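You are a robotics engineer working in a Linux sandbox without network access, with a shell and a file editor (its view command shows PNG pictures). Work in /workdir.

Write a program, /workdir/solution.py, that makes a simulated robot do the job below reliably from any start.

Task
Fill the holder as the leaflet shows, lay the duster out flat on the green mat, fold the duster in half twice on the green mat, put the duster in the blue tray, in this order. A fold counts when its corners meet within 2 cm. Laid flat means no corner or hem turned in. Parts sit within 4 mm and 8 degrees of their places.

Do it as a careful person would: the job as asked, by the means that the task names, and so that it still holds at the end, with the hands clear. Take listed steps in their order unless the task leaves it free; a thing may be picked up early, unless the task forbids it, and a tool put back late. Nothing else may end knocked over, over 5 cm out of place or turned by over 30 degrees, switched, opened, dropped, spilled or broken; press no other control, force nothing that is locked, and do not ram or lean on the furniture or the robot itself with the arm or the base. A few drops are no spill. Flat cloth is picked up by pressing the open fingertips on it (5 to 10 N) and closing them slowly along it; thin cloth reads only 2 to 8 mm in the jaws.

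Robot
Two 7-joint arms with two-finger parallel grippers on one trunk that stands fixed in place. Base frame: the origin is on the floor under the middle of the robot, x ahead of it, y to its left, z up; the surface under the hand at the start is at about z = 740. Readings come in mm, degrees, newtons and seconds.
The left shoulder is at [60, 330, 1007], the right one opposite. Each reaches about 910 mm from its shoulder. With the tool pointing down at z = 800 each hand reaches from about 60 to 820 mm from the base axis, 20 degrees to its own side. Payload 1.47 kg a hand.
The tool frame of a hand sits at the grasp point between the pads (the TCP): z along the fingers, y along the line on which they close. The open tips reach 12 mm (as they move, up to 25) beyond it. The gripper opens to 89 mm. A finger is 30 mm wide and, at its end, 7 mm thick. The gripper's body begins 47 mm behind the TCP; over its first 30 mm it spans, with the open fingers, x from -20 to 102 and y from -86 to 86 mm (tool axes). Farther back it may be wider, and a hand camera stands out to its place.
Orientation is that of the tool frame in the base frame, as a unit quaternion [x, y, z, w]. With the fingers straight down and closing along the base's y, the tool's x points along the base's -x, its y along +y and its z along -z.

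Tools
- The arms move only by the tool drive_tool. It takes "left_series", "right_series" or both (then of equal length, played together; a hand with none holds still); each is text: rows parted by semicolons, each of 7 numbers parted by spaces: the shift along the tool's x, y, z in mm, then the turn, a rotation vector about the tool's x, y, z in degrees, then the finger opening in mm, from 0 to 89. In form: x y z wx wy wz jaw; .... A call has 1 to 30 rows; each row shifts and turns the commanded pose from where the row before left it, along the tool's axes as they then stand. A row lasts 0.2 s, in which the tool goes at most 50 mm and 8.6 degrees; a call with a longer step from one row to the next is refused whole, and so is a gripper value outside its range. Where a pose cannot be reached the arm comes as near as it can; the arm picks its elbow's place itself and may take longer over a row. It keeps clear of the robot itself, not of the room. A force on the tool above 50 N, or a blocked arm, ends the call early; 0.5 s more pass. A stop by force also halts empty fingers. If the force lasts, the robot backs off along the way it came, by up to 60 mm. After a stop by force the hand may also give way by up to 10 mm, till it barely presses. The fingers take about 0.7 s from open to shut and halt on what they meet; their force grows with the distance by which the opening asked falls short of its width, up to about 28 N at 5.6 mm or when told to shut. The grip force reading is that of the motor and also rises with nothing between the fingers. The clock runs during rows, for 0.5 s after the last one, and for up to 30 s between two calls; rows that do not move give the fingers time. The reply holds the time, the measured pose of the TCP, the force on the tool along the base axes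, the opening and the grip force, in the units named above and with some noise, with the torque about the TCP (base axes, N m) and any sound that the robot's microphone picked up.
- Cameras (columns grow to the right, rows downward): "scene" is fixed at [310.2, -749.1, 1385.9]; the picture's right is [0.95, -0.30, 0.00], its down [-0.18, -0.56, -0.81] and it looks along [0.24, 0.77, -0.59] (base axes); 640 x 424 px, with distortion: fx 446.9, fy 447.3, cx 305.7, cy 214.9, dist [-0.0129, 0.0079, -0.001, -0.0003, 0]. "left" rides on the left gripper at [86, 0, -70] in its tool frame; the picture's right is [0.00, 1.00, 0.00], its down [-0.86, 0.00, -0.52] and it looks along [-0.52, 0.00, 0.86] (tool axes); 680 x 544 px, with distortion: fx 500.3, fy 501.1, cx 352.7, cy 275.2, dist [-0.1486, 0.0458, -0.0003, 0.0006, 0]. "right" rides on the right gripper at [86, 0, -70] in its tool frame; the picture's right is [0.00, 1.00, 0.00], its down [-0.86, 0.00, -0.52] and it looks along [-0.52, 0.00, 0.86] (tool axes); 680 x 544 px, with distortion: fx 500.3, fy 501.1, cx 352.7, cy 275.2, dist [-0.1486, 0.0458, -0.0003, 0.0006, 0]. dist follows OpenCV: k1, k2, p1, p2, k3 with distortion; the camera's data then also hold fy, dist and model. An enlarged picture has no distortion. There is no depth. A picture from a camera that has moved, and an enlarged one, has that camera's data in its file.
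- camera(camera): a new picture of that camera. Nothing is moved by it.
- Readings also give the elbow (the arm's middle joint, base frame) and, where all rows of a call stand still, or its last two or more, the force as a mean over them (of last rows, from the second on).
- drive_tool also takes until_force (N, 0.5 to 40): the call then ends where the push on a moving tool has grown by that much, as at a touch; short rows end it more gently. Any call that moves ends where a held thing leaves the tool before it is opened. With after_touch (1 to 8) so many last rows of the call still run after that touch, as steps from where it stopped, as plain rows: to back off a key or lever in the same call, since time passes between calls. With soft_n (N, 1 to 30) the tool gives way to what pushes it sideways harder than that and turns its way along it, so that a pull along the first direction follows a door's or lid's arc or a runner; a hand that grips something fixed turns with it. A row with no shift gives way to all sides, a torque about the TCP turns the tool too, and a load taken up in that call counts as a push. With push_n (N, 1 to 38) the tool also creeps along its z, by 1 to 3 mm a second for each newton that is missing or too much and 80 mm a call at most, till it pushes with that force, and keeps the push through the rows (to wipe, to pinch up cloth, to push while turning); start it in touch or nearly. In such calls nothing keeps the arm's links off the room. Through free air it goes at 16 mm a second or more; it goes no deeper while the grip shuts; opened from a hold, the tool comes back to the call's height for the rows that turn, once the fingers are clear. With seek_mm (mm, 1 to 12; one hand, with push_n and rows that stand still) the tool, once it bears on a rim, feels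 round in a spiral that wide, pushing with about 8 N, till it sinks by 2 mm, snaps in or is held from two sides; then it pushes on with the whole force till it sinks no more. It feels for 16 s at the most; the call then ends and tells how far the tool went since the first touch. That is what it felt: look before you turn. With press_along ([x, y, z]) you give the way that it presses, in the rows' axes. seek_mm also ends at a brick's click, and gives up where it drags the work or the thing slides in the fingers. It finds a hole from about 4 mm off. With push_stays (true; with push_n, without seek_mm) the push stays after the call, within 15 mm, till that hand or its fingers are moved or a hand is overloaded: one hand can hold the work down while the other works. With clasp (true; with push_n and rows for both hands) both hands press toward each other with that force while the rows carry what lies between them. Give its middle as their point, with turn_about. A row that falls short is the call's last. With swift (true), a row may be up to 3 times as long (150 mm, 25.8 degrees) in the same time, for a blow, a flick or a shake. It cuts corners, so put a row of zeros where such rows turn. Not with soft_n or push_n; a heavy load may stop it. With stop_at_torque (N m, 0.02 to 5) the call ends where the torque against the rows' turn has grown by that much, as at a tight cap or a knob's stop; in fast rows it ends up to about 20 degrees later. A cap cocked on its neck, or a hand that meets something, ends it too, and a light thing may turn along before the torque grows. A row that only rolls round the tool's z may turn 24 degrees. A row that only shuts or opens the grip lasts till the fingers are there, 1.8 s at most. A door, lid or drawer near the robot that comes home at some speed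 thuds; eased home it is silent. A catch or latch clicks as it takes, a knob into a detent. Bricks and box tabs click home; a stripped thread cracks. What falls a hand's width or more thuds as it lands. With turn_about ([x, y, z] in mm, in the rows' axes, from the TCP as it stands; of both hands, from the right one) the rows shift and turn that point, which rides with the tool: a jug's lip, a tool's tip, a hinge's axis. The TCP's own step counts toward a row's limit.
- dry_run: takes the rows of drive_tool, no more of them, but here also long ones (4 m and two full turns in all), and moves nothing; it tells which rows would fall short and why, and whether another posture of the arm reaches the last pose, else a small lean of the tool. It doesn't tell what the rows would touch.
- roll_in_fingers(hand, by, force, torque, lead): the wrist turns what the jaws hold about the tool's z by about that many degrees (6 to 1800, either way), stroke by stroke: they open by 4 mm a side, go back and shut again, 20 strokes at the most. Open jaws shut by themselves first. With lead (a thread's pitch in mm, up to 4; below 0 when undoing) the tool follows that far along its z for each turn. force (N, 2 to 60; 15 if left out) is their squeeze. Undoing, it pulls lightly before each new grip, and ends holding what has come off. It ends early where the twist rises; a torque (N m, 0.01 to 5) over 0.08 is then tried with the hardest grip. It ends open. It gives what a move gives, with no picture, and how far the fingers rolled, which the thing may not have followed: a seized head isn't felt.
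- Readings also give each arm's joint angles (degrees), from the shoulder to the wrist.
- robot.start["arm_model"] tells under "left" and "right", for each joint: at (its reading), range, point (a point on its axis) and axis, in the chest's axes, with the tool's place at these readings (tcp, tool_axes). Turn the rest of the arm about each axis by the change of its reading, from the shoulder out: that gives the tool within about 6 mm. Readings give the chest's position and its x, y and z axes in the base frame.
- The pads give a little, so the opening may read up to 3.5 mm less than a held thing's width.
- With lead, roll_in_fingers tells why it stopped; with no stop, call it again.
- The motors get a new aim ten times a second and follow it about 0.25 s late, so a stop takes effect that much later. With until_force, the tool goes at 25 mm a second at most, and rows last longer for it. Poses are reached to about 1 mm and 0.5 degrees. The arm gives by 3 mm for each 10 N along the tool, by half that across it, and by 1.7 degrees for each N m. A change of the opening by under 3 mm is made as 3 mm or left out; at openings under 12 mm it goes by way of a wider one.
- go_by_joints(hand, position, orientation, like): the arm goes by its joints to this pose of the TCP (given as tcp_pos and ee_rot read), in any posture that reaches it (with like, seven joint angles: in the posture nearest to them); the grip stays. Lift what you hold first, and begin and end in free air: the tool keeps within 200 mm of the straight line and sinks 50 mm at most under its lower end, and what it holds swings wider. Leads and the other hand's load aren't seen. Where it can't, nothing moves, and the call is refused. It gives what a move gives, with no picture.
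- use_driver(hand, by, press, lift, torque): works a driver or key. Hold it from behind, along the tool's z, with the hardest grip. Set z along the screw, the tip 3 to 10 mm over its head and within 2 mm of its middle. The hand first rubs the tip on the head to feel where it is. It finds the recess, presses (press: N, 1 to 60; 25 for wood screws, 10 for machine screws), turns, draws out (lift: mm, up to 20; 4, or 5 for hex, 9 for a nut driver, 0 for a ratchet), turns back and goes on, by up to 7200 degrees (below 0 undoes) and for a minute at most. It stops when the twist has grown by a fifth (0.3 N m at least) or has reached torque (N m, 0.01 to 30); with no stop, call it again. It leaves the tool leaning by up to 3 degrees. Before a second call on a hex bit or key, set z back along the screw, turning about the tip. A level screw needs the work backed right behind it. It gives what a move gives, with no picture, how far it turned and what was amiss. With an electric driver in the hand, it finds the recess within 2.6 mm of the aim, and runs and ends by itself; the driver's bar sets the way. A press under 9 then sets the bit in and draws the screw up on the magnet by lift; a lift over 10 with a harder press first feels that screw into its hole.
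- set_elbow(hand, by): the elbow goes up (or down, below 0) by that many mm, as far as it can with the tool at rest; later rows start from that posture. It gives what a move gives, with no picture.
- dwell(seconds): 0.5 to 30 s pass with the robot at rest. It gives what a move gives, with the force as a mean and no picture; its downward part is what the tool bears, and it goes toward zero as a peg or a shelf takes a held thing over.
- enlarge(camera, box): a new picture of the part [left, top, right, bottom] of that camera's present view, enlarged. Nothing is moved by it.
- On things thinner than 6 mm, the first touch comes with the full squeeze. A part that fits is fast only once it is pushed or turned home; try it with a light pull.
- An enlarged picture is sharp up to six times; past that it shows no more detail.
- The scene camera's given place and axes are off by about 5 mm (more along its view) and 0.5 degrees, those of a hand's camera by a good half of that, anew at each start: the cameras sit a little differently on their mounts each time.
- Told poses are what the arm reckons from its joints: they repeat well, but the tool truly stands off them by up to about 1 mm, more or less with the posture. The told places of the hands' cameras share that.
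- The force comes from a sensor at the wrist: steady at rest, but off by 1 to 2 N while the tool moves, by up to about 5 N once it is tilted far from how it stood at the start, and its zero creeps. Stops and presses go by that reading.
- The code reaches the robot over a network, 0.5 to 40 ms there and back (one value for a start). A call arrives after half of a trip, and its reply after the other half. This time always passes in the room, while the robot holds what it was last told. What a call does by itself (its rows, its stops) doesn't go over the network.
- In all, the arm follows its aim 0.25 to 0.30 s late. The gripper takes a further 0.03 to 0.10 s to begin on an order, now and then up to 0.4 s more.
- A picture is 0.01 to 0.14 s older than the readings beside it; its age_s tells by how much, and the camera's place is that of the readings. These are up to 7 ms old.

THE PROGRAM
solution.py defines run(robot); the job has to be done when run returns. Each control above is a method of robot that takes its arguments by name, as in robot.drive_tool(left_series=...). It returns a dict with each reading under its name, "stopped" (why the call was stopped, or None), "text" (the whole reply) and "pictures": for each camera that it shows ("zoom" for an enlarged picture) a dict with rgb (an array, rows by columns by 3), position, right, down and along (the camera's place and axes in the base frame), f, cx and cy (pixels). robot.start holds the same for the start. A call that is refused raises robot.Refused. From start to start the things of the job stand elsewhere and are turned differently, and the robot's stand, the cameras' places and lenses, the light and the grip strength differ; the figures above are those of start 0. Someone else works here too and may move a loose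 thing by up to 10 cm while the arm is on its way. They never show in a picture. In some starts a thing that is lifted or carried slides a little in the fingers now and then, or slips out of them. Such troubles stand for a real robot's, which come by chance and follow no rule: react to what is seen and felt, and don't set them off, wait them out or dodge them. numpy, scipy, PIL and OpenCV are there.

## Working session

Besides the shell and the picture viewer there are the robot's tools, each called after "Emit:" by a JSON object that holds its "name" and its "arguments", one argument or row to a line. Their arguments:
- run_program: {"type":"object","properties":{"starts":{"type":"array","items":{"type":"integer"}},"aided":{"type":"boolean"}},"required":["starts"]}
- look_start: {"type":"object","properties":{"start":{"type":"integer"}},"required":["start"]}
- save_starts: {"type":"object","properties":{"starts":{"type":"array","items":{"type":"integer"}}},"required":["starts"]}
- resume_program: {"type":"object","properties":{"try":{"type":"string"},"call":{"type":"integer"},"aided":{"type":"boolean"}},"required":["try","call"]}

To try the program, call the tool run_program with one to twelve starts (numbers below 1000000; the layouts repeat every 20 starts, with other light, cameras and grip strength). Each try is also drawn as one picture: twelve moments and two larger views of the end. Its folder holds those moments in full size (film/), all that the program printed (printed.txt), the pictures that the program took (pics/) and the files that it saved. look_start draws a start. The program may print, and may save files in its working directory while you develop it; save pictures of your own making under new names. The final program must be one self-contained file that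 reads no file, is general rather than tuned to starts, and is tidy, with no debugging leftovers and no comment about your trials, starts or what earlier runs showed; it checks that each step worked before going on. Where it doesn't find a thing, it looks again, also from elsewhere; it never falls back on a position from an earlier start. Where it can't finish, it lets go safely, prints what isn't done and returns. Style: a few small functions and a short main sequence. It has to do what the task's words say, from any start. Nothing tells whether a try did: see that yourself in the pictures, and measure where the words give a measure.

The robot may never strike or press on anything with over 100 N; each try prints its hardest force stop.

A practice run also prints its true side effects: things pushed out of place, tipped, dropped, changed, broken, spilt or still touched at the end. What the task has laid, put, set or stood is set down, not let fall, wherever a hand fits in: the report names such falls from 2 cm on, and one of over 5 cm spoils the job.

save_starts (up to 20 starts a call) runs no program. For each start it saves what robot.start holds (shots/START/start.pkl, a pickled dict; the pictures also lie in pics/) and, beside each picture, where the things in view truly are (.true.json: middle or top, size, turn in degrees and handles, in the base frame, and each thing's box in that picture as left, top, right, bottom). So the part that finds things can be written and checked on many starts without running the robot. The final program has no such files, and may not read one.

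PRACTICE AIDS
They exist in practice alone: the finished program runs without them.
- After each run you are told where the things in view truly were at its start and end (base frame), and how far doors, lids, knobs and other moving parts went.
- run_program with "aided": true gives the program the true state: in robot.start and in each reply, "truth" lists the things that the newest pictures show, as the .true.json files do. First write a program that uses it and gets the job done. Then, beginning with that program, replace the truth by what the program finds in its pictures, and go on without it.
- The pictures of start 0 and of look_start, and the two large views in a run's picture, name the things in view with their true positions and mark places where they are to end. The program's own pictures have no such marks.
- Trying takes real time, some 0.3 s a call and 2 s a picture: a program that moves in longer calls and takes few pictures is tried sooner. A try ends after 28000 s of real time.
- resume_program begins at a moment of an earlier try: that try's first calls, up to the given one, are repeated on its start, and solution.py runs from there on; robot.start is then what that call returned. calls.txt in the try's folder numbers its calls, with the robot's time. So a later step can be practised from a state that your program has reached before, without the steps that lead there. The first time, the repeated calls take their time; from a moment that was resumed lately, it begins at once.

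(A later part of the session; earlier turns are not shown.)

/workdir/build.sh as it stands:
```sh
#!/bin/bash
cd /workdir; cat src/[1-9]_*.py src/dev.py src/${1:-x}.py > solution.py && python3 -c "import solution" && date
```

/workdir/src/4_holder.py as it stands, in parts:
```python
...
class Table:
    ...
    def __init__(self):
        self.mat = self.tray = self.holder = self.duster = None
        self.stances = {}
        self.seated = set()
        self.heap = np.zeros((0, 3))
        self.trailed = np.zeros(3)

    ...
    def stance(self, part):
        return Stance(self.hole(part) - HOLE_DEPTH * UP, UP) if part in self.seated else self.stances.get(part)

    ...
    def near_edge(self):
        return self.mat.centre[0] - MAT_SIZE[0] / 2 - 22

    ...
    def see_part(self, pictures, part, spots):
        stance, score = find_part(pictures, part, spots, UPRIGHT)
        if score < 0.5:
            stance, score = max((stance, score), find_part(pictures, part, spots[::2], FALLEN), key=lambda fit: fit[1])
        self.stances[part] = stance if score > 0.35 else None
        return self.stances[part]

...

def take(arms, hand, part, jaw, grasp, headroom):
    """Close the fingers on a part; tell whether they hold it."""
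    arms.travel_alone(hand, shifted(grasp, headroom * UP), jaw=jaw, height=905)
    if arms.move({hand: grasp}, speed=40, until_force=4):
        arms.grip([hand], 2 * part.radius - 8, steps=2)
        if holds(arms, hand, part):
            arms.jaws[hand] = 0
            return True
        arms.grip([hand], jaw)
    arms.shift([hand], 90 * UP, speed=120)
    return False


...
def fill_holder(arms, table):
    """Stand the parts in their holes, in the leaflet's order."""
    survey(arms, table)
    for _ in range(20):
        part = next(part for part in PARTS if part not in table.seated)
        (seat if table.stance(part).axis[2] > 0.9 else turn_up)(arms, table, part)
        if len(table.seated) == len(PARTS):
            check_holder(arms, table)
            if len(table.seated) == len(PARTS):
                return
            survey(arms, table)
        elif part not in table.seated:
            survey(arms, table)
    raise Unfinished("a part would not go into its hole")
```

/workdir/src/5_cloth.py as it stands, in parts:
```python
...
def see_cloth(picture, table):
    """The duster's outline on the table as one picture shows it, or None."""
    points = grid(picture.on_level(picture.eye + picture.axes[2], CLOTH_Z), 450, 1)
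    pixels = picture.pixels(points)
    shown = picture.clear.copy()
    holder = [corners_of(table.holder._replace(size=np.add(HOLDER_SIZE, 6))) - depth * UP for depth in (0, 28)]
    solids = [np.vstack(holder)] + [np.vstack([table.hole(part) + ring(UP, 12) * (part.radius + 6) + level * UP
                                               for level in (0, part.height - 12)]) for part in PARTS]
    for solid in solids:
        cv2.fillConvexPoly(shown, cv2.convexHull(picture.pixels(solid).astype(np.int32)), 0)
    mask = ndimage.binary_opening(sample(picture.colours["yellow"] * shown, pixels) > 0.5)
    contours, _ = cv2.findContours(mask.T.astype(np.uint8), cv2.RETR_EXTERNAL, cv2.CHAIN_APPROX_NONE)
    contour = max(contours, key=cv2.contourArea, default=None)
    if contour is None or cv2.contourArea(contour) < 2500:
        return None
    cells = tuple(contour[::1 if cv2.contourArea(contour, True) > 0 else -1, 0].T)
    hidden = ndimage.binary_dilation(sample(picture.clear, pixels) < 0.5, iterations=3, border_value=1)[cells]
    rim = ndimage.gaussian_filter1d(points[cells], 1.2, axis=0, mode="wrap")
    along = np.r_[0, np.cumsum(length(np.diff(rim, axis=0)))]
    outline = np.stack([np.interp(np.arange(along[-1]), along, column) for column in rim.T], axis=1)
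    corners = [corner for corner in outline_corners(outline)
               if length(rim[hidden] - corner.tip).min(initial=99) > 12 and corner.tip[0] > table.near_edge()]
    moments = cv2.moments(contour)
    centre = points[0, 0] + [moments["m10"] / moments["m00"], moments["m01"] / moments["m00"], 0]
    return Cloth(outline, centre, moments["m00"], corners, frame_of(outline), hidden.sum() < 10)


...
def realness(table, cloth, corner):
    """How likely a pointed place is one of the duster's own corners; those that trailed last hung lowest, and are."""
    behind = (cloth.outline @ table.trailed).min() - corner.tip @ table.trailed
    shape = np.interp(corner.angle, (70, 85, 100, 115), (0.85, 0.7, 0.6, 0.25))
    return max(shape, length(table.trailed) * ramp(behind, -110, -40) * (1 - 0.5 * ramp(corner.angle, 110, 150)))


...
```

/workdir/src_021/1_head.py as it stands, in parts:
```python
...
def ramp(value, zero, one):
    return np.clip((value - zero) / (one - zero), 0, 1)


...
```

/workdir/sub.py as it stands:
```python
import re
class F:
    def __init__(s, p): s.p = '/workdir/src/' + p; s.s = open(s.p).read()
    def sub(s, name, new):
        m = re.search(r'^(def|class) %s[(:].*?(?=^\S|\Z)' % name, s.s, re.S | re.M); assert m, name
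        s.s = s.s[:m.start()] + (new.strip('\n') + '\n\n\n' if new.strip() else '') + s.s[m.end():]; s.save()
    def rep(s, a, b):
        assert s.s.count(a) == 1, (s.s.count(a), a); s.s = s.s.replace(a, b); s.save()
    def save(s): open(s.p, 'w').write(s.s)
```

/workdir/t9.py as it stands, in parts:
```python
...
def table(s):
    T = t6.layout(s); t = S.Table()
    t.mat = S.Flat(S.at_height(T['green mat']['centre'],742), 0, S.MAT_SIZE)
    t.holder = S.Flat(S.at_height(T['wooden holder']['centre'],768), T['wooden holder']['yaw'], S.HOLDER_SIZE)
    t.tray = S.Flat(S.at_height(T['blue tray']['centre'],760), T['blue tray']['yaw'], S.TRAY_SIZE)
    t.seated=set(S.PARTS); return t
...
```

View /workdir/v/a.jpg

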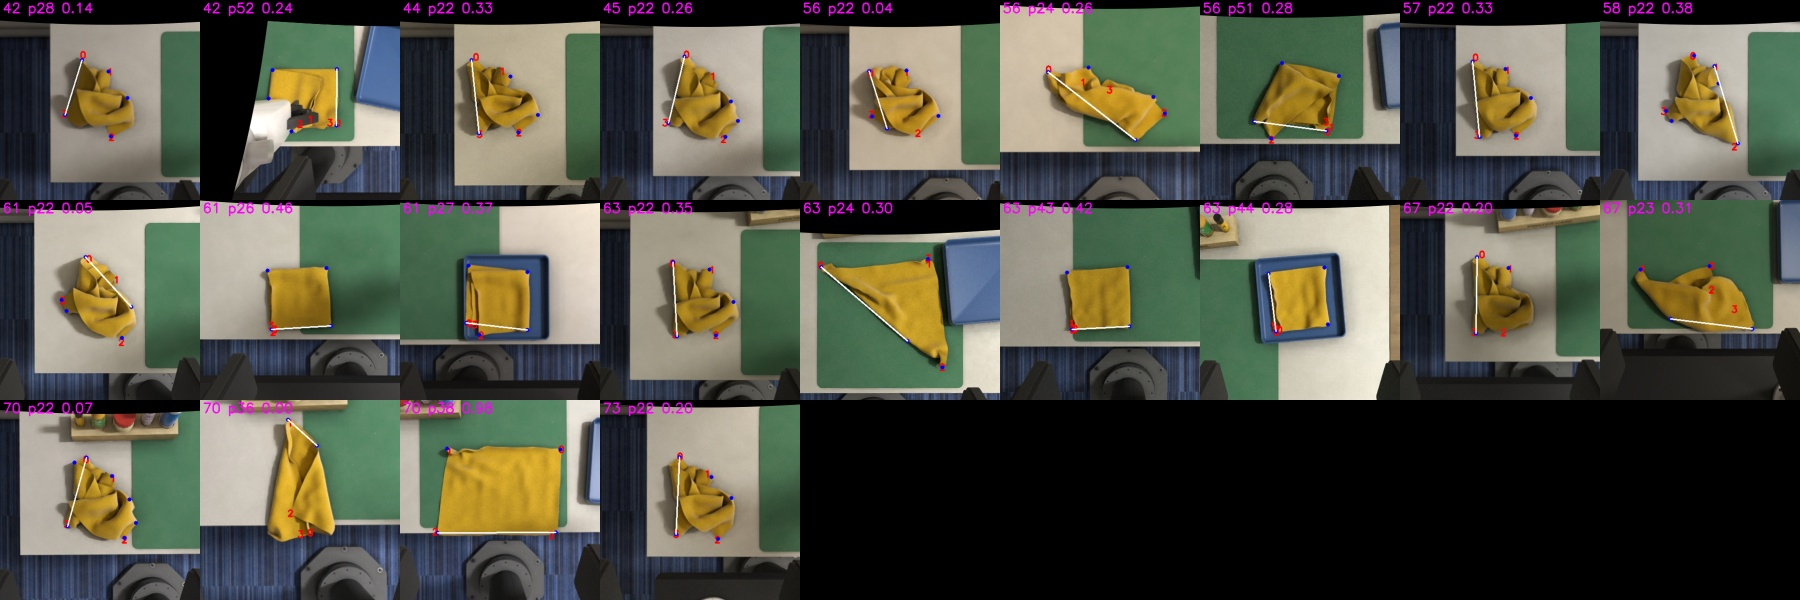

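```bash
cd /workdir && python3 - <<'E'
from sub import F
f=F('5_cloth.py')
f.rep("(1 - 0.5 * ramp(corner.angle, 110, 150))","ramp(corner.angle, 180, 110)")
f.rep("corner.tip[0] > table.near_edge()]","corner.tip[0] > table.near_edge() + 6]")
E
grep -vE " mv |fit_flat" runs/013_start64/log.txt | grep -E "nozzle|STOP|turn_up" | sed 's/arr([0-9, ]*)//; s/(pic[pic0-9 ]* \(pic[0-9]*\))/\1/' | cut -c11-170 | head -50
```

```text
 #7 see_part pic4 nozzle tube  -> ([343.0,26.6,742.0] [0.0,0.0,1.0])
 #61 see_part (pic17) nozzle tube  -> ([343.9,28.2,742.0] [0.0,-0.0,1.0])
 #64 take right nozzle tube 38 [344.7,24.0,805.2,280.0,-20.0,0.0] 34 -> True
 #65 see_held right nozzle tube ([-17.6,-0.1,60.9] [0.34,0.0,-0.94]) 0.20 1.00 -> ([-17.9,3.2,60.9] [0.36,-0.0,-0.93])
 #66   STOP stopped in row 16 (right hand): the held thing left the tool; the commanded pose is now the measured one
 #66 seat nozzle tube -> None
 #71 see_part pic20 nozzle tube  -> ([681.4,-163.0,748.2] [-1.0,0.06,0.03])
 #73 see_part (pic21) nozzle tube  -> ([684.3,-166.7,749.8] [-1.0,0.06,0.0])
 #76 take left nozzle tube 36 [633.2,-163.7,771.4,176.5,-50.0,0.0] 31 -> True
 #77   STOP stopped in row 24 (left hand): the held thing left the tool; the commanded pose is now the measured one
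 #79 turn_up nozzle tube -> None
 #82 see_part pic23 nozzle tube  -> ([455.5,53.4,742.0] [0.0,0.0,1.0])
 #84 see_part (pic24) nozzle tube  -> ([464.1,12.1,745.4] [-0.18,0.98,0.09])
 #84 seat nozzle tube -> None
 #87 see_part pic26 nozzle tube  -> ([455.2,53.3,742.0] [0.0,0.0,1.0])
 #89 see_part (pic27) nozzle tube  -> ([463.8,11.9,745.6] [-0.18,0.98,0.08])
 #89 seat nozzle tube -> None
 #92 see_part pic29 nozzle tube  -> ([455.4,53.0,742.0] [0.0,0.0,1.0])
 #94 see_part (pic30) nozzle tube  -> ([463.7,11.8,745.7] [-0.18,0.98,0.08])
 #94 seat nozzle tube -> None
 #97 see_part pic32 nozzle tube  -> ([455.4,53.0,742.0] [0.0,0.0,1.0])
 #99 see_part (pic33) nozzle tube  -> ([463.9,12.2,745.4] [-0.18,0.98,0.09])
 #99 seat nozzle tube -> None
 #102 see_part pic35 nozzle tube  -> ([455.6,52.6,742.0] [0.0,0.0,1.0])
 #104 see_part (pic36) nozzle tube  -> ([463.4,11.0,750.5] [-0.17,0.99,-0.01])
 #104 seat nozzle tube -> None
 #107 see_part pic38 nozzle tube  -> ([455.6,53.2,742.0] [0.0,0.0,1.0])
 #109 see_part (pic39) nozzle tube  -> ([464.0,12.0,745.7] [-0.18,0.98,0.08])
 #109 seat nozzle tube -> None
 #112 see_part pic41 nozzle tube  -> ([455.4,52.8,742.0] [0.0,0.0,1.0])
 #114 see_part (pic42) nozzle tube  -> ([463.9,11.9,745.9] [-0.18,0.98,0.08])
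 #114 seat nozzle tube -> None
 #117 see_part pic44 nozzle tube  -> ([455.5,53.2,742.0] [0.0,0.0,1.0])
 #119 see_part (pic45) nozzle tube  -> ([463.8,11.8,745.6] [-0.18,0.98,0.08])
 #119 seat nozzle tube -> None
 #122 see_part pic47 nozzle tube  -> ([455.4,53.3,742.0] [0.0,0.0,1.0])
 #124 see_part (pic48) nozzle tube  -> ([464.0,11.8,745.6] [-0.18,0.98,0.08])
 #124 seat nozzle tube -> None
 #127 see_part pic50 nozzle tube  -> ([455.6,52.8,742.0] [0.0,0.0,1.0])
 #129 see_part (pic51) nozzle tube  -> ([464.1,12.1,745.3] [-0.18,0.98,0.09])
 #129 seat nozzle tube -> None
 #132 see_part pic53 nozzle tube  -> ([455.4,53.1,742.0] [0.0,0.0,1.0])
 #134 see_part (pic54) nozzle tube  -> ([464.0,11.8,745.0] [-0.18,0.98,0.1])
 #134 seat nozzle tube -> None
 #137 see_part pic56 nozzle tube  -> ([455.4,53.1,742.0] [0.0,0.0,1.0])
 #139 see_part (pic57) nozzle tube  -> ([463.9,12.1,745.7] [-0.18,0.98,0.08])
 #139 seat nozzle tube -> None
 #142 see_part pic59 nozzle tube  -> ([455.7,52.7,742.0] [0.0,0.0,1.0])
 #144 see_part (pic60) nozzle tube  -> ([463.8,12.0,745.6] [-0.18,0.98,0.08])
 #144 seat nozzle tube -> None
```

```bash
cd /workdir && grep -E " #(6[3-6]|7[4-9]) " runs/013_start64/log.txt | grep " mv " | cut -c11-150; python3 - <<'E'
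from sub import F
f=F('4_holder.py')
f.rep('''        if score < 0.5:
''','''        if score < 0.5 or part in self.handled:
''')
f.rep('''        self.seated = set()
''','''        self.seated, self.handled = set(), set()
''')
f.rep('''def take(arms, hand, part, jaw, grasp, headroom):
    """Close the fingers on a part; tell whether they hold it."""
''','''def take(arms, table, hand, part, jaw, grasp, headroom):
    """Close the fingers on a part; tell whether they hold it."""
    table.handled.add(part)
    table.stances[part] = None
''')
f.s=f.s.replace("take(arms, hand, part","take(arms, table, hand, part"); f.save()
f.rep('''        elif part not in table.seated:
''','''        elif not table.stance(part):
''')
E
./build.sh x
```

```text
 #63   mv r [345.1,24.4,804.8,-79.8,-20.1,0.2] F [-1.0,0.3,0.0] w 37.60 q [-68,-21,116,137,65,38,-104] until_force
 #64   mv r [345.1,24.4,804.8,-79.8,-20.1,0.2] F [-0.9,0.1,-0.1] w 16.50 q [-68,-21,116,137,65,38,-104]
 #66   mv r [709.6,-186.4,878.1,-100.1,-20.2,-0.1] F [-0.3,0.5,0.1] w 0.00 q [-139,-53,125,76,64,76,-102]
 #74   mv l [634.1,-163.7,802.9,176.5,-50.2,-0.1] F [0.1,-0.2,-0.3] w 35.60 q [80,66,-49,85,0,11,64]
 #74   mv r [430.7,-400.8,1060.1,179.7,-14.8,-0.1] F [-0.3,0.1,0.1] w 35.60 q [0,-32,-10,135,-3,62,-8]
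 #75   mv l [632.7,-163.7,771.7,176.5,-50.2,-0.1] F [0.3,-0.3,-0.3] w 35.60 q [80,70,-48,83,0,9,66] until_force
 #76   mv l [632.7,-163.6,771.6,176.5,-50.2,-0.1] F [0.3,-0.5,-0.1] w 16.10 q [80,70,-48,83,0,9,66]
 #77   mv l [445.2,-10.6,878.7,84.9,35.4,-0.1] F [0.0,0.0,-0.6] w 0.00 q [53,34,-1,86,-23,87,-36]
 #78   mv l [445.3,-10.8,878.8,84.9,35.4,-0.1] F [0.0,-0.1,-0.5] w 24.00 q [53,34,-1,86,-23,87,-36]
 #79   mv l [444.5,-10.3,948.9,84.9,35.3,-0.1] F [0.0,0.1,-0.5] w 24.00 q [53,30,0,80,-23,96,-40]
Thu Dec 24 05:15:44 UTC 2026
```

Emit:
{"name": "run_program", "arguments": {
  "starts": [64,81,83,87,90,93,96,92,99,80,86,88],
  "aided": true
}}

```text
start 64: the program ran to its end; ended at 522 s after 251 calls; force stops 0; side effects: none; picture: runs/022_start64/film.png
truly, at the start (base frame, mm): wooden holder middle [714.0, -63.0, 753.0], turned -91.0 degrees; spray bottle middle [408.0, -44.0, 799.0], turned 8.0 degrees; glue stick middle [516.0, -2.0, 786.0], turned 122.0 degrees; grease pot middle [472.0, 84.0, 766.0], turned 133.0 degrees; oil bottle middle [512.0, -69.0, 791.0], turned 103.0 degrees; nozzle tube middle [342.0, 30.0, 774.0], turned -104.0 degrees; duster middle [462.0, 377.0, 758.0], its own corners [[560.0, 432.0, 741.0], [527.0, 371.0, 775.0], [385.0, 333.0, 741.0], [383.0, 424.0, 755.0]], 23% lying open; green mat top [447.0, 52.0, 742.0], turned -90.0 degrees; blue tray top [418.0, -242.0, 744.0], turned -96.0 degrees; blue tray middle [418.0, -242.0, 751.0], turned -96.0 degrees
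truly, at the end (base frame, mm): wooden holder middle [714.0, -63.0, 753.0], turned -91.0 degrees; duster middle [415.0, -236.0, 750.0], its own corners [[401.0, -147.0, 764.0], [356.0, -172.0, 754.0], [354.0, -167.0, 745.0], [357.0, -172.0, 760.0]], 28% lying open; green mat top [447.0, 52.0, 742.0], turned -90.0 degrees; blue tray top [418.0, -242.0, 744.0], turned -96.0 degrees; blue tray middle [418.0, -242.0, 751.0], turned -96.0 degrees

start 81: the program ran to its end; ended at 28 s after 16 calls; force stops 0; side effects: none; picture: runs/022_start81/film.png
truly, at the start (base frame, mm): wooden holder middle [645.0, -175.0, 755.0], turned -85.0 degrees; spray bottle middle [596.0, 41.0, 799.0], turned -158.0 degrees; glue stick middle [544.0, 161.0, 786.0], turned -54.0 degrees; grease pot middle [312.0, 103.0, 766.0], turned 0.0 degrees; oil bottle middle [466.0, 25.0, 791.0], turned -143.0 degrees; nozzle tube middle [498.0, -37.0, 774.0], turned -76.0 degrees; duster middle [441.0, 281.0, 758.0], its own corners [[535.0, 306.0, 741.0], [487.0, 243.0, 763.0], [343.0, 231.0, 741.0], [438.0, 368.0, 741.0]], 25% lying open; green mat top [447.0, 2.0, 742.0], turned -90.0 degrees; blue tray top [372.0, -184.0, 746.0], turned -180.0 degrees; blue tray middle [372.0, -184.0, 753.0], turned -180.0 degrees
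truly, at the end (base frame, mm): wooden holder middle [645.0, -175.0, 755.0], turned -85.0 degrees; spray bottle middle [596.0, 41.0, 799.0], turned -158.0 degrees; glue stick middle [544.0, 161.0, 786.0], turned -54.0 degrees; grease pot middle [312.0, 103.0, 766.0], turned 0.0 degrees; oil bottle middle [466.0, 25.0, 791.0], turned -143.0 degrees; nozzle tube middle [498.0, -37.0, 774.0], turned -76.0 degrees; duster middle [441.0, 281.0, 758.0], its own corners [[535.0, 306.0, 741.0], [487.0, 243.0, 763.0], [343.0, 231.0, 741.0], [438.0, 368.0, 741.0]], 25% lying open; green mat top [447.0, 2.0, 742.0], turned -90.0 degrees; blue tray top [372.0, -184.0, 746.0], turned -180.0 degrees

start 83: the program ran to its end; ended at 646 s after 297 calls; force stops 0; side effects: none; picture: runs/022_start83/film.png
truly, at the start (base frame, mm): wooden holder middle [716.0, -7.0, 753.0], turned -84.0 degrees; spray bottle middle [468.0, 69.0, 799.0], turned -14.0 degrees; glue stick middle [553.0, -24.0, 786.0], turned -6.0 degrees; grease pot middle [505.0, -101.0, 766.0], turned -39.0 degrees; oil bottle middle [363.0, 134.0, 790.0], turned -144.0 degrees; nozzle tube middle [641.0, 97.0, 774.0], turned -147.0 degrees; duster middle [498.0, 218.0, 758.0], its own corners [[581.0, 281.0, 741.0], [567.0, 190.0, 757.0], [416.0, 181.0, 742.0], [417.0, 275.0, 745.0]], 25% lying open; green mat top [497.0, -48.0, 742.0], turned -90.0 degrees; blue tray top [574.0, -269.0, 745.0], turned -175.0 degrees; blue tray middle [574.0, -269.0, 752.0], turned -175.0 degrees
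truly, at the end (base frame, mm): wooden holder middle [716.0, -7.0, 753.0], turned -84.0 degrees; spray bottle middle [707.0, 84.0, 806.0], turned 35.0 degrees; glue stick middle [713.0, 39.0, 793.0], turned -36.0 degrees; oil bottle middle [722.0, -63.0, 798.0], turned -152.0 degrees; nozzle tube middle [727.0, -105.0, 781.0], turned -97.0 degrees; duster middle [470.0, -9.0, 747.0], its own corners [[333.0, 71.0, 744.0], [591.0, 125.0, 744.0], [600.0, -139.0, 753.0], [349.0, -116.0, 743.0]], 78% lying open; green mat top [497.0, -48.0, 742.0], turned -90.0 degrees; blue tray top [574.0, -269.0, 745.0], turned -175.0 degrees; blue tray middle [574.0, -269.0, 752.0], turned -175.0 degrees; leaflet middle [905.0, -139.0, 873.0], turned -93.0 degrees

start 87: the program ran to its end; ended at 722 s after 348 calls; force stops 0; side effects: none; picture: runs/022_start87/film.png
truly, at the start (base frame, mm): wooden holder middle [558.0, 95.0, 755.0], turned -83.0 degrees; spray bottle middle [392.0, -102.0, 799.0], turned -12.0 degrees; glue stick middle [318.0, -52.0, 786.0], turned 144.0 degrees; grease pot middle [339.0, 52.0, 766.0], turned -101.0 degrees; oil bottle middle [433.0, -170.0, 791.0], turned -95.0 degrees; nozzle tube middle [532.0, -134.0, 774.0], turned -4.0 degrees; duster middle [359.0, 206.0, 758.0], its own corners [[463.0, 247.0, 741.0], [430.0, 183.0, 755.0], [283.0, 197.0, 742.0], [284.0, 265.0, 748.0]], 23% lying open; green mat top [397.0, -98.0, 742.0], turned -90.0 degrees; blue tray top [430.0, -371.0, 744.0], turned -89.0 degrees; blue tray middle [430.0, -371.0, 751.0], turned -89.0 degrees; leaflet middle [753.0, -104.0, 873.0], turned -89.0 degrees
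truly, at the end (base frame, mm): wooden holder middle [558.0, 95.0, 755.0], turned -83.0 degrees; spray bottle middle [547.0, 187.0, 806.0], turned 28.0 degrees; glue stick middle [552.0, 141.0, 794.0], turned 145.0 degrees; grease pot middle [559.0, 92.0, 775.0], turned -57.0 degrees; oil bottle middle [566.0, 40.0, 800.0], turned -105.0 degrees; nozzle tube middle [571.0, -2.0, 784.0], turned 36.0 degrees; duster middle [364.0, -104.0, 746.0], its own corners [[252.0, -173.0, 746.0], [234.0, 18.0, 745.0], [493.0, -2.0, 766.0], [478.0, -247.0, 743.0]], 84% lying open; green mat top [397.0, -98.0, 742.0], turned -90.0 degrees; blue tray middle [430.0, -371.0, 751.0], turned -89.0 degrees

start 90: the program ran to its end; ended at 690 s after 304 calls; force stops 0; side effects: duster tray tipped; picture: runs/022_start90/film.png
truly, at the start (base frame, mm): wooden holder middle [657.0, 242.0, 755.0], turned 91.0 degrees; spray bottle middle [544.0, 30.0, 799.0], turned -5.0 degrees; glue stick middle [601.0, -8.0, 786.0], turned -28.0 degrees; grease pot middle [539.0, -52.0, 766.0], turned 179.0 degrees; oil bottle middle [701.0, -60.0, 791.0], turned 166.0 degrees; nozzle tube middle [586.0, 90.0, 774.0], turned -108.0 degrees; duster middle [490.0, 299.0, 756.0], its own corners [[583.0, 331.0, 741.0], [539.0, 268.0, 769.0], [398.0, 242.0, 741.0], [433.0, 376.0, 742.0]], 26% lying open; green mat top [547.0, 52.0, 742.0], turned -90.0 degrees; blue tray top [521.0, -259.0, 744.0], turned -94.0 degrees; blue tray middle [521.0, -259.0, 751.0], turned -94.0 degrees
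truly, at the end (base frame, mm): wooden holder middle [657.0, 243.0, 755.0], turned 91.0 degrees; spray bottle middle [658.0, 152.0, 809.0], turned -5.0 degrees; glue stick middle [658.0, 197.0, 795.0], turned -88.0 degrees; grease pot middle [656.0, 245.0, 775.0], turned 167.0 degrees; oil bottle middle [655.0, 299.0, 799.0], turned -94.0 degrees; nozzle tube middle [657.0, 339.0, 781.0], turned 162.0 degrees; duster middle [498.0, 46.0, 749.0], its own corners [[487.0, 202.0, 762.0], [496.0, 57.0, 771.0], [425.0, -123.0, 755.0], [633.0, 9.0, 752.0]], 53% lying open; green mat top [547.0, 52.0, 742.0], turned -90.0 degrees

start 93: the program ran to its end; ended at 684 s after 300 calls; force stops 0; side effects: none; picture: runs/022_start93/film.png
truly, at the start (base frame, mm): wooden holder middle [580.0, -41.0, 755.0], turned 47.0 degrees; spray bottle middle [363.0, -95.0, 799.0], turned 16.0 degrees; glue stick middle [439.0, 118.0, 786.0], turned -61.0 degrees; grease pot middle [511.0, 182.0, 766.0], turned -85.0 degrees; oil bottle middle [335.0, 90.0, 791.0], turned -101.0 degrees; nozzle tube middle [289.0, 94.0, 774.0], turned 67.0 degrees; duster middle [347.0, 359.0, 756.0], its own corners [[447.0, 404.0, 741.0], [406.0, 342.0, 767.0], [254.0, 318.0, 741.0], [267.0, 414.0, 753.0]], 24% lying open; green mat top [397.0, 52.0, 742.0], turned -90.0 degrees; blue tray top [347.0, -249.0, 744.0], turned -84.0 degrees; blue tray middle [347.0, -249.0, 751.0], turned -84.0 degrees
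truly, at the end (base frame, mm): wooden holder middle [580.0, -41.0, 755.0], turned 47.0 degrees; spray bottle middle [518.0, -108.0, 809.0], turned 56.0 degrees; glue stick middle [548.0, -76.0, 795.0], turned -53.0 degrees; grease pot middle [582.0, -39.0, 775.0], turned -55.0 degrees; oil bottle middle [619.0, -1.0, 799.0], turned -74.0 degrees; nozzle tube middle [647.0, 29.0, 782.0], turned 47.0 degrees; duster middle [403.0, 67.0, 746.0], its own corners [[335.0, -101.0, 743.0], [279.0, 142.0, 743.0], [500.0, 224.0, 746.0], [473.0, -14.0, 771.0]], 81% lying open; green mat top [397.0, 52.0, 742.0], turned -90.0 degrees; blue tray top [347.0, -249.0, 744.0], turned -84.0 degrees; blue tray middle [347.0, -249.0, 751.0], turned -84.0 degrees; leaflet middle [814.0, 25.0, 873.0], turned -90.0 degrees

start 96: the program ran to its end; ended at 674 s after 311 calls; force stops 0; side effects: none; picture: runs/022_start96/film.png
truly, at the start (base frame, mm): wooden holder middle [763.0, -71.0, 753.0], turned -88.0 degrees; spray bottle middle [675.0, -9.0, 799.0], turned -139.0 degrees; glue stick middle [538.0, -169.0, 786.0], turned -87.0 degrees; grease pot middle [489.0, -78.0, 766.0], turned 98.0 degrees; oil bottle middle [669.0, -100.0, 791.0], turned -45.0 degrees; nozzle tube middle [459.0, -139.0, 774.0], turned -169.0 degrees; duster middle [524.0, 264.0, 758.0], its own corners [[584.0, 331.0, 741.0], [587.0, 248.0, 766.0], [446.0, 222.0, 742.0], [489.0, 330.0, 741.0]], 23% lying open; green mat top [547.0, -48.0, 742.0], turned -90.0 degrees; blue tray top [548.0, -347.0, 744.0], turned -84.0 degrees; blue tray middle [548.0, -347.0, 751.0], turned -84.0 degrees
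truly, at the end (base frame, mm): wooden holder middle [763.0, -71.0, 753.0], turned -88.0 degrees; spray bottle middle [761.0, 21.0, 806.0], turned -127.0 degrees; glue stick middle [762.0, -24.0, 793.0], turned -87.0 degrees; grease pot middle [763.0, -74.0, 773.0], turned 68.0 degrees; oil bottle middle [766.0, -127.0, 798.0], turned 4.0 degrees; nozzle tube middle [767.0, -168.0, 781.0], turned -67.0 degrees; duster middle [534.0, -69.0, 748.0], its own corners [[635.0, -151.0, 752.0], [405.0, -140.0, 751.0], [412.0, 57.0, 746.0], [633.0, 27.0, 743.0]], 72% lying open; green mat top [547.0, -48.0, 742.0], turned -90.0 degrees; blue tray top [548.0, -347.0, 744.0], turned -84.0 degrees; blue tray middle [548.0, -347.0, 751.0], turned -84.0 degrees

start 92: the program ran to its end; ended at 615 s after 278 calls; force stops 0; side effects: none; picture: runs/022_start92/film.png
truly, at the start (base frame, mm): wooden holder middle [727.0, 61.0, 755.0], turned 67.0 degrees; spray bottle middle [549.0, -97.0, 799.0], turned -25.0 degrees; glue stick middle [420.0, -143.0, 786.0], turned -91.0 degrees; grease pot middle [517.0, -5.0, 766.0], turned 117.0 degrees; oil bottle middle [440.0, -17.0, 791.0], turned 105.0 degrees; nozzle tube middle [606.0, -124.0, 774.0], turned -112.0 degrees; duster middle [511.0, 262.0, 757.0], its own corners [[600.0, 311.0, 741.0], [558.0, 234.0, 769.0], [426.0, 171.0, 741.0], [447.0, 327.0, 750.0]], 25% lying open; green mat top [547.0, -98.0, 742.0], turned -90.0 degrees; blue tray top [505.0, -395.0, 744.0], turned -89.0 degrees; blue tray middle [505.0, -395.0, 751.0], turned -89.0 degrees
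truly, at the end (base frame, mm): wooden holder middle [727.0, 61.0, 755.0], turned 67.0 degrees; spray bottle middle [692.0, -25.0, 809.0], turned 5.0 degrees; glue stick middle [710.0, 18.0, 795.0], turned -30.0 degrees; grease pot middle [730.0, 64.0, 775.0], turned 51.0 degrees; oil bottle middle [751.0, 113.0, 799.0], turned -135.0 degrees; nozzle tube middle [767.0, 150.0, 782.0], turned -142.0 degrees; duster middle [478.0, -88.0, 747.0], its own corners [[546.0, -96.0, 744.0], [381.0, -28.0, 761.0], [381.0, -224.0, 762.0], [601.0, -149.0, 757.0]], 66% lying open; green mat top [547.0, -98.0, 742.0], turned -90.0 degrees; blue tray top [505.0, -395.0, 744.0], turned -89.0 degrees; leaflet middle [929.0, -89.0, 873.0], turned -88.0 degrees; blue tray middle [505.0, -395.0, 751.0], turned -89.0 degrees

start 99: the program ran to its end; ended at 744 s after 344 calls; force stops 0; side effects: none; picture: runs/022_start99/film.png
truly, at the start (base frame, mm): wooden holder middle [577.0, -64.0, 755.0], turned 78.0 degrees; spray bottle middle [378.0, -174.0, 799.0], turned 145.0 degrees; glue stick middle [481.0, 76.0, 786.0], turned 24.0 degrees; grease pot middle [350.0, -67.0, 766.0], turned -48.0 degrees; oil bottle middle [273.0, -108.0, 791.0], turned 117.0 degrees; nozzle tube middle [358.0, -2.0, 774.0], turned 56.0 degrees; duster middle [361.0, 247.0, 758.0], its own corners [[461.0, 301.0, 741.0], [434.0, 222.0, 751.0], [275.0, 210.0, 742.0], [282.0, 308.0, 753.0]], 25% lying open; green mat top [397.0, -48.0, 742.0], turned -90.0 degrees; blue tray top [409.0, -337.0, 744.0], turned -93.0 degrees; blue tray middle [409.0, -337.0, 751.0], turned -93.0 degrees; leaflet middle [765.0, 54.0, 873.0], turned -95.0 degrees
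truly, at the end (base frame, mm): wooden holder middle [577.0, -64.0, 755.0], turned 78.0 degrees; spray bottle middle [562.0, -154.0, 808.0], turned 165.0 degrees; glue stick middle [569.0, -111.0, 795.0], turned -65.0 degrees; grease pot middle [578.0, -62.0, 775.0], turned -50.0 degrees; oil bottle middle [591.0, -11.0, 799.0], turned 45.0 degrees; nozzle tube middle [598.0, 31.0, 782.0], turned -44.0 degrees; duster middle [376.0, -38.0, 746.0], its own corners [[256.0, -162.0, 764.0], [273.0, 62.0, 743.0], [498.0, 105.0, 747.0], [505.0, -168.0, 743.0]], 89% lying open; green mat top [397.0, -48.0, 742.0], turned -90.0 degrees; blue tray top [409.0, -337.0, 744.0], turned -93.0 degrees; blue tray middle [409.0, -337.0, 751.0], turned -93.0 degrees; leaflet middle [765.0, 54.0, 873.0], turned -95.0 degrees

start 80: the program ran to its end; ended at 664 s after 301 calls; force stops 0; side effects: none; picture: runs/022_start80/film.png
truly, at the start (base frame, mm): wooden holder middle [735.0, 40.0, 755.0], turned -109.0 degrees; spray bottle middle [512.0, -22.0, 799.0], turned -138.0 degrees; glue stick middle [481.0, 134.0, 786.0], turned 9.0 degrees; grease pot middle [482.0, 75.0, 766.0], turned 149.0 degrees; oil bottle middle [607.0, -133.0, 791.0], turned 152.0 degrees; nozzle tube middle [577.0, 82.0, 774.0], turned 14.0 degrees; duster middle [469.0, 250.0, 759.0], its own corners [[576.0, 292.0, 756.0], [538.0, 220.0, 758.0], [364.0, 202.0, 741.0], [465.0, 319.0, 741.0]], 24% lying open; green mat top [547.0, 2.0, 742.0], turned -90.0 degrees; blue tray top [491.0, -302.0, 744.0], turned -92.0 degrees; blue tray middle [491.0, -302.0, 751.0], turned -92.0 degrees
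truly, at the end (base frame, mm): wooden holder middle [735.0, 40.0, 755.0], turned -109.0 degrees; spray bottle middle [767.0, 127.0, 807.0], turned -127.0 degrees; glue stick middle [752.0, 84.0, 794.0], turned -30.0 degrees; grease pot middle [733.0, 37.0, 775.0], turned 167.0 degrees; oil bottle middle [717.0, -13.0, 800.0], turned -157.0 degrees; nozzle tube middle [705.0, -53.0, 783.0], turned 30.0 degrees; duster middle [532.0, 11.0, 746.0], its own corners [[388.0, -113.0, 747.0], [423.0, 143.0, 743.0], [652.0, 113.0, 743.0], [649.0, -129.0, 743.0]], 91% lying open; green mat top [547.0, 2.0, 742.0], turned -90.0 degrees; blue tray top [491.0, -302.0, 744.0], turned -92.0 degrees; blue tray middle [491.0, -302.0, 751.0], turned -92.0 degrees; leaflet middle [946.0, 18.0, 873.0], turned -89.0 degrees

start 86: the program ran to its end; ended at 732 s after 348 calls; force stops 0; side effects: none; picture: runs/022_start86/film.png
truly, at the start (base frame, mm): wooden holder middle [690.0, -190.0, 755.0], turned 118.0 degrees; spray bottle middle [652.0, 50.0, 799.0], turned -73.0 degrees; glue stick middle [434.0, -146.0, 786.0], turned -84.0 degrees; grease pot middle [517.0, -125.0, 766.0], turned 130.0 degrees; oil bottle middle [532.0, -191.0, 791.0], turned 27.0 degrees; nozzle tube middle [500.0, 81.0, 774.0], turned -56.0 degrees; duster middle [437.0, 279.0, 758.0], its own corners [[526.0, 344.0, 745.0], [500.0, 270.0, 761.0], [356.0, 197.0, 742.0], [407.0, 342.0, 741.0]], 23% lying open; green mat top [497.0, -48.0, 742.0], turned -90.0 degrees; blue tray top [456.0, -364.0, 744.0], turned -91.0 degrees; blue tray middle [456.0, -364.0, 751.0], turned -91.0 degrees
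truly, at the end (base frame, mm): wooden holder middle [690.0, -190.0, 755.0], turned 118.0 degrees; spray bottle middle [736.0, -272.0, 807.0], turned -104.0 degrees; glue stick middle [713.0, -233.0, 794.0], turned 147.0 degrees; grease pot middle [689.0, -188.0, 775.0], turned 37.0 degrees; oil bottle middle [666.0, -142.0, 800.0], turned -83.0 degrees; nozzle tube middle [641.0, -103.0, 784.0], turned -162.0 degrees; duster middle [422.0, 20.0, 749.0], its own corners [[450.0, -159.0, 753.0], [407.0, -27.0, 752.0], [408.0, 214.0, 741.0], [396.0, -12.0, 749.0]], 53% lying open; green mat top [497.0, -48.0, 742.0], turned -90.0 degrees; blue tray top [456.0, -364.0, 744.0], turned -91.0 degrees; blue tray middle [456.0, -364.0, 751.0], turned -91.0 degrees

start 88: the program ran to its end; ended at 668 s after 311 calls; force stops 0; side effects: none; picture: runs/022_start88/film.png
truly, at the start (base frame, mm): wooden holder middle [639.0, 128.0, 755.0], turned 120.0 degrees; spray bottle middle [491.0, -40.0, 799.0], turned 121.0 degrees; glue stick middle [359.0, 94.0, 786.0], turned 10.0 degrees; grease pot middle [468.0, 77.0, 766.0], turned 24.0 degrees; oil bottle middle [432.0, -119.0, 791.0], turned 177.0 degrees; nozzle tube middle [590.0, -138.0, 774.0], turned -81.0 degrees; duster middle [400.0, 218.0, 760.0], its own corners [[506.0, 271.0, 744.0], [470.0, 199.0, 761.0], [308.0, 176.0, 743.0], [311.0, 267.0, 749.0]], 25% lying open; green mat top [447.0, 2.0, 742.0], turned -90.0 degrees; blue tray top [525.0, -292.0, 744.0], turned -85.0 degrees; blue tray middle [525.0, -292.0, 751.0], turned -85.0 degrees
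truly, at the end (base frame, mm): wooden holder middle [638.0, 127.0, 755.0], turned 119.0 degrees; spray bottle middle [683.0, 47.0, 807.0], turned 129.0 degrees; glue stick middle [661.0, 87.0, 794.0], turned 30.0 degrees; grease pot middle [636.0, 130.0, 775.0], turned 35.0 degrees; oil bottle middle [612.0, 177.0, 800.0], turned -163.0 degrees; nozzle tube middle [591.0, 213.0, 783.0], turned -102.0 degrees; duster middle [416.0, -17.0, 747.0], its own corners [[467.0, 106.0, 749.0], [509.0, -138.0, 743.0], [288.0, -156.0, 748.0], [285.0, 115.0, 743.0]], 84% lying open; green mat top [447.0, 2.0, 742.0], turned -90.0 degrees; blue tray top [525.0, -292.0, 744.0], turned -85.0 degrees; blue tray middle [525.0, -292.0, 751.0], turned -85.0 degrees
```

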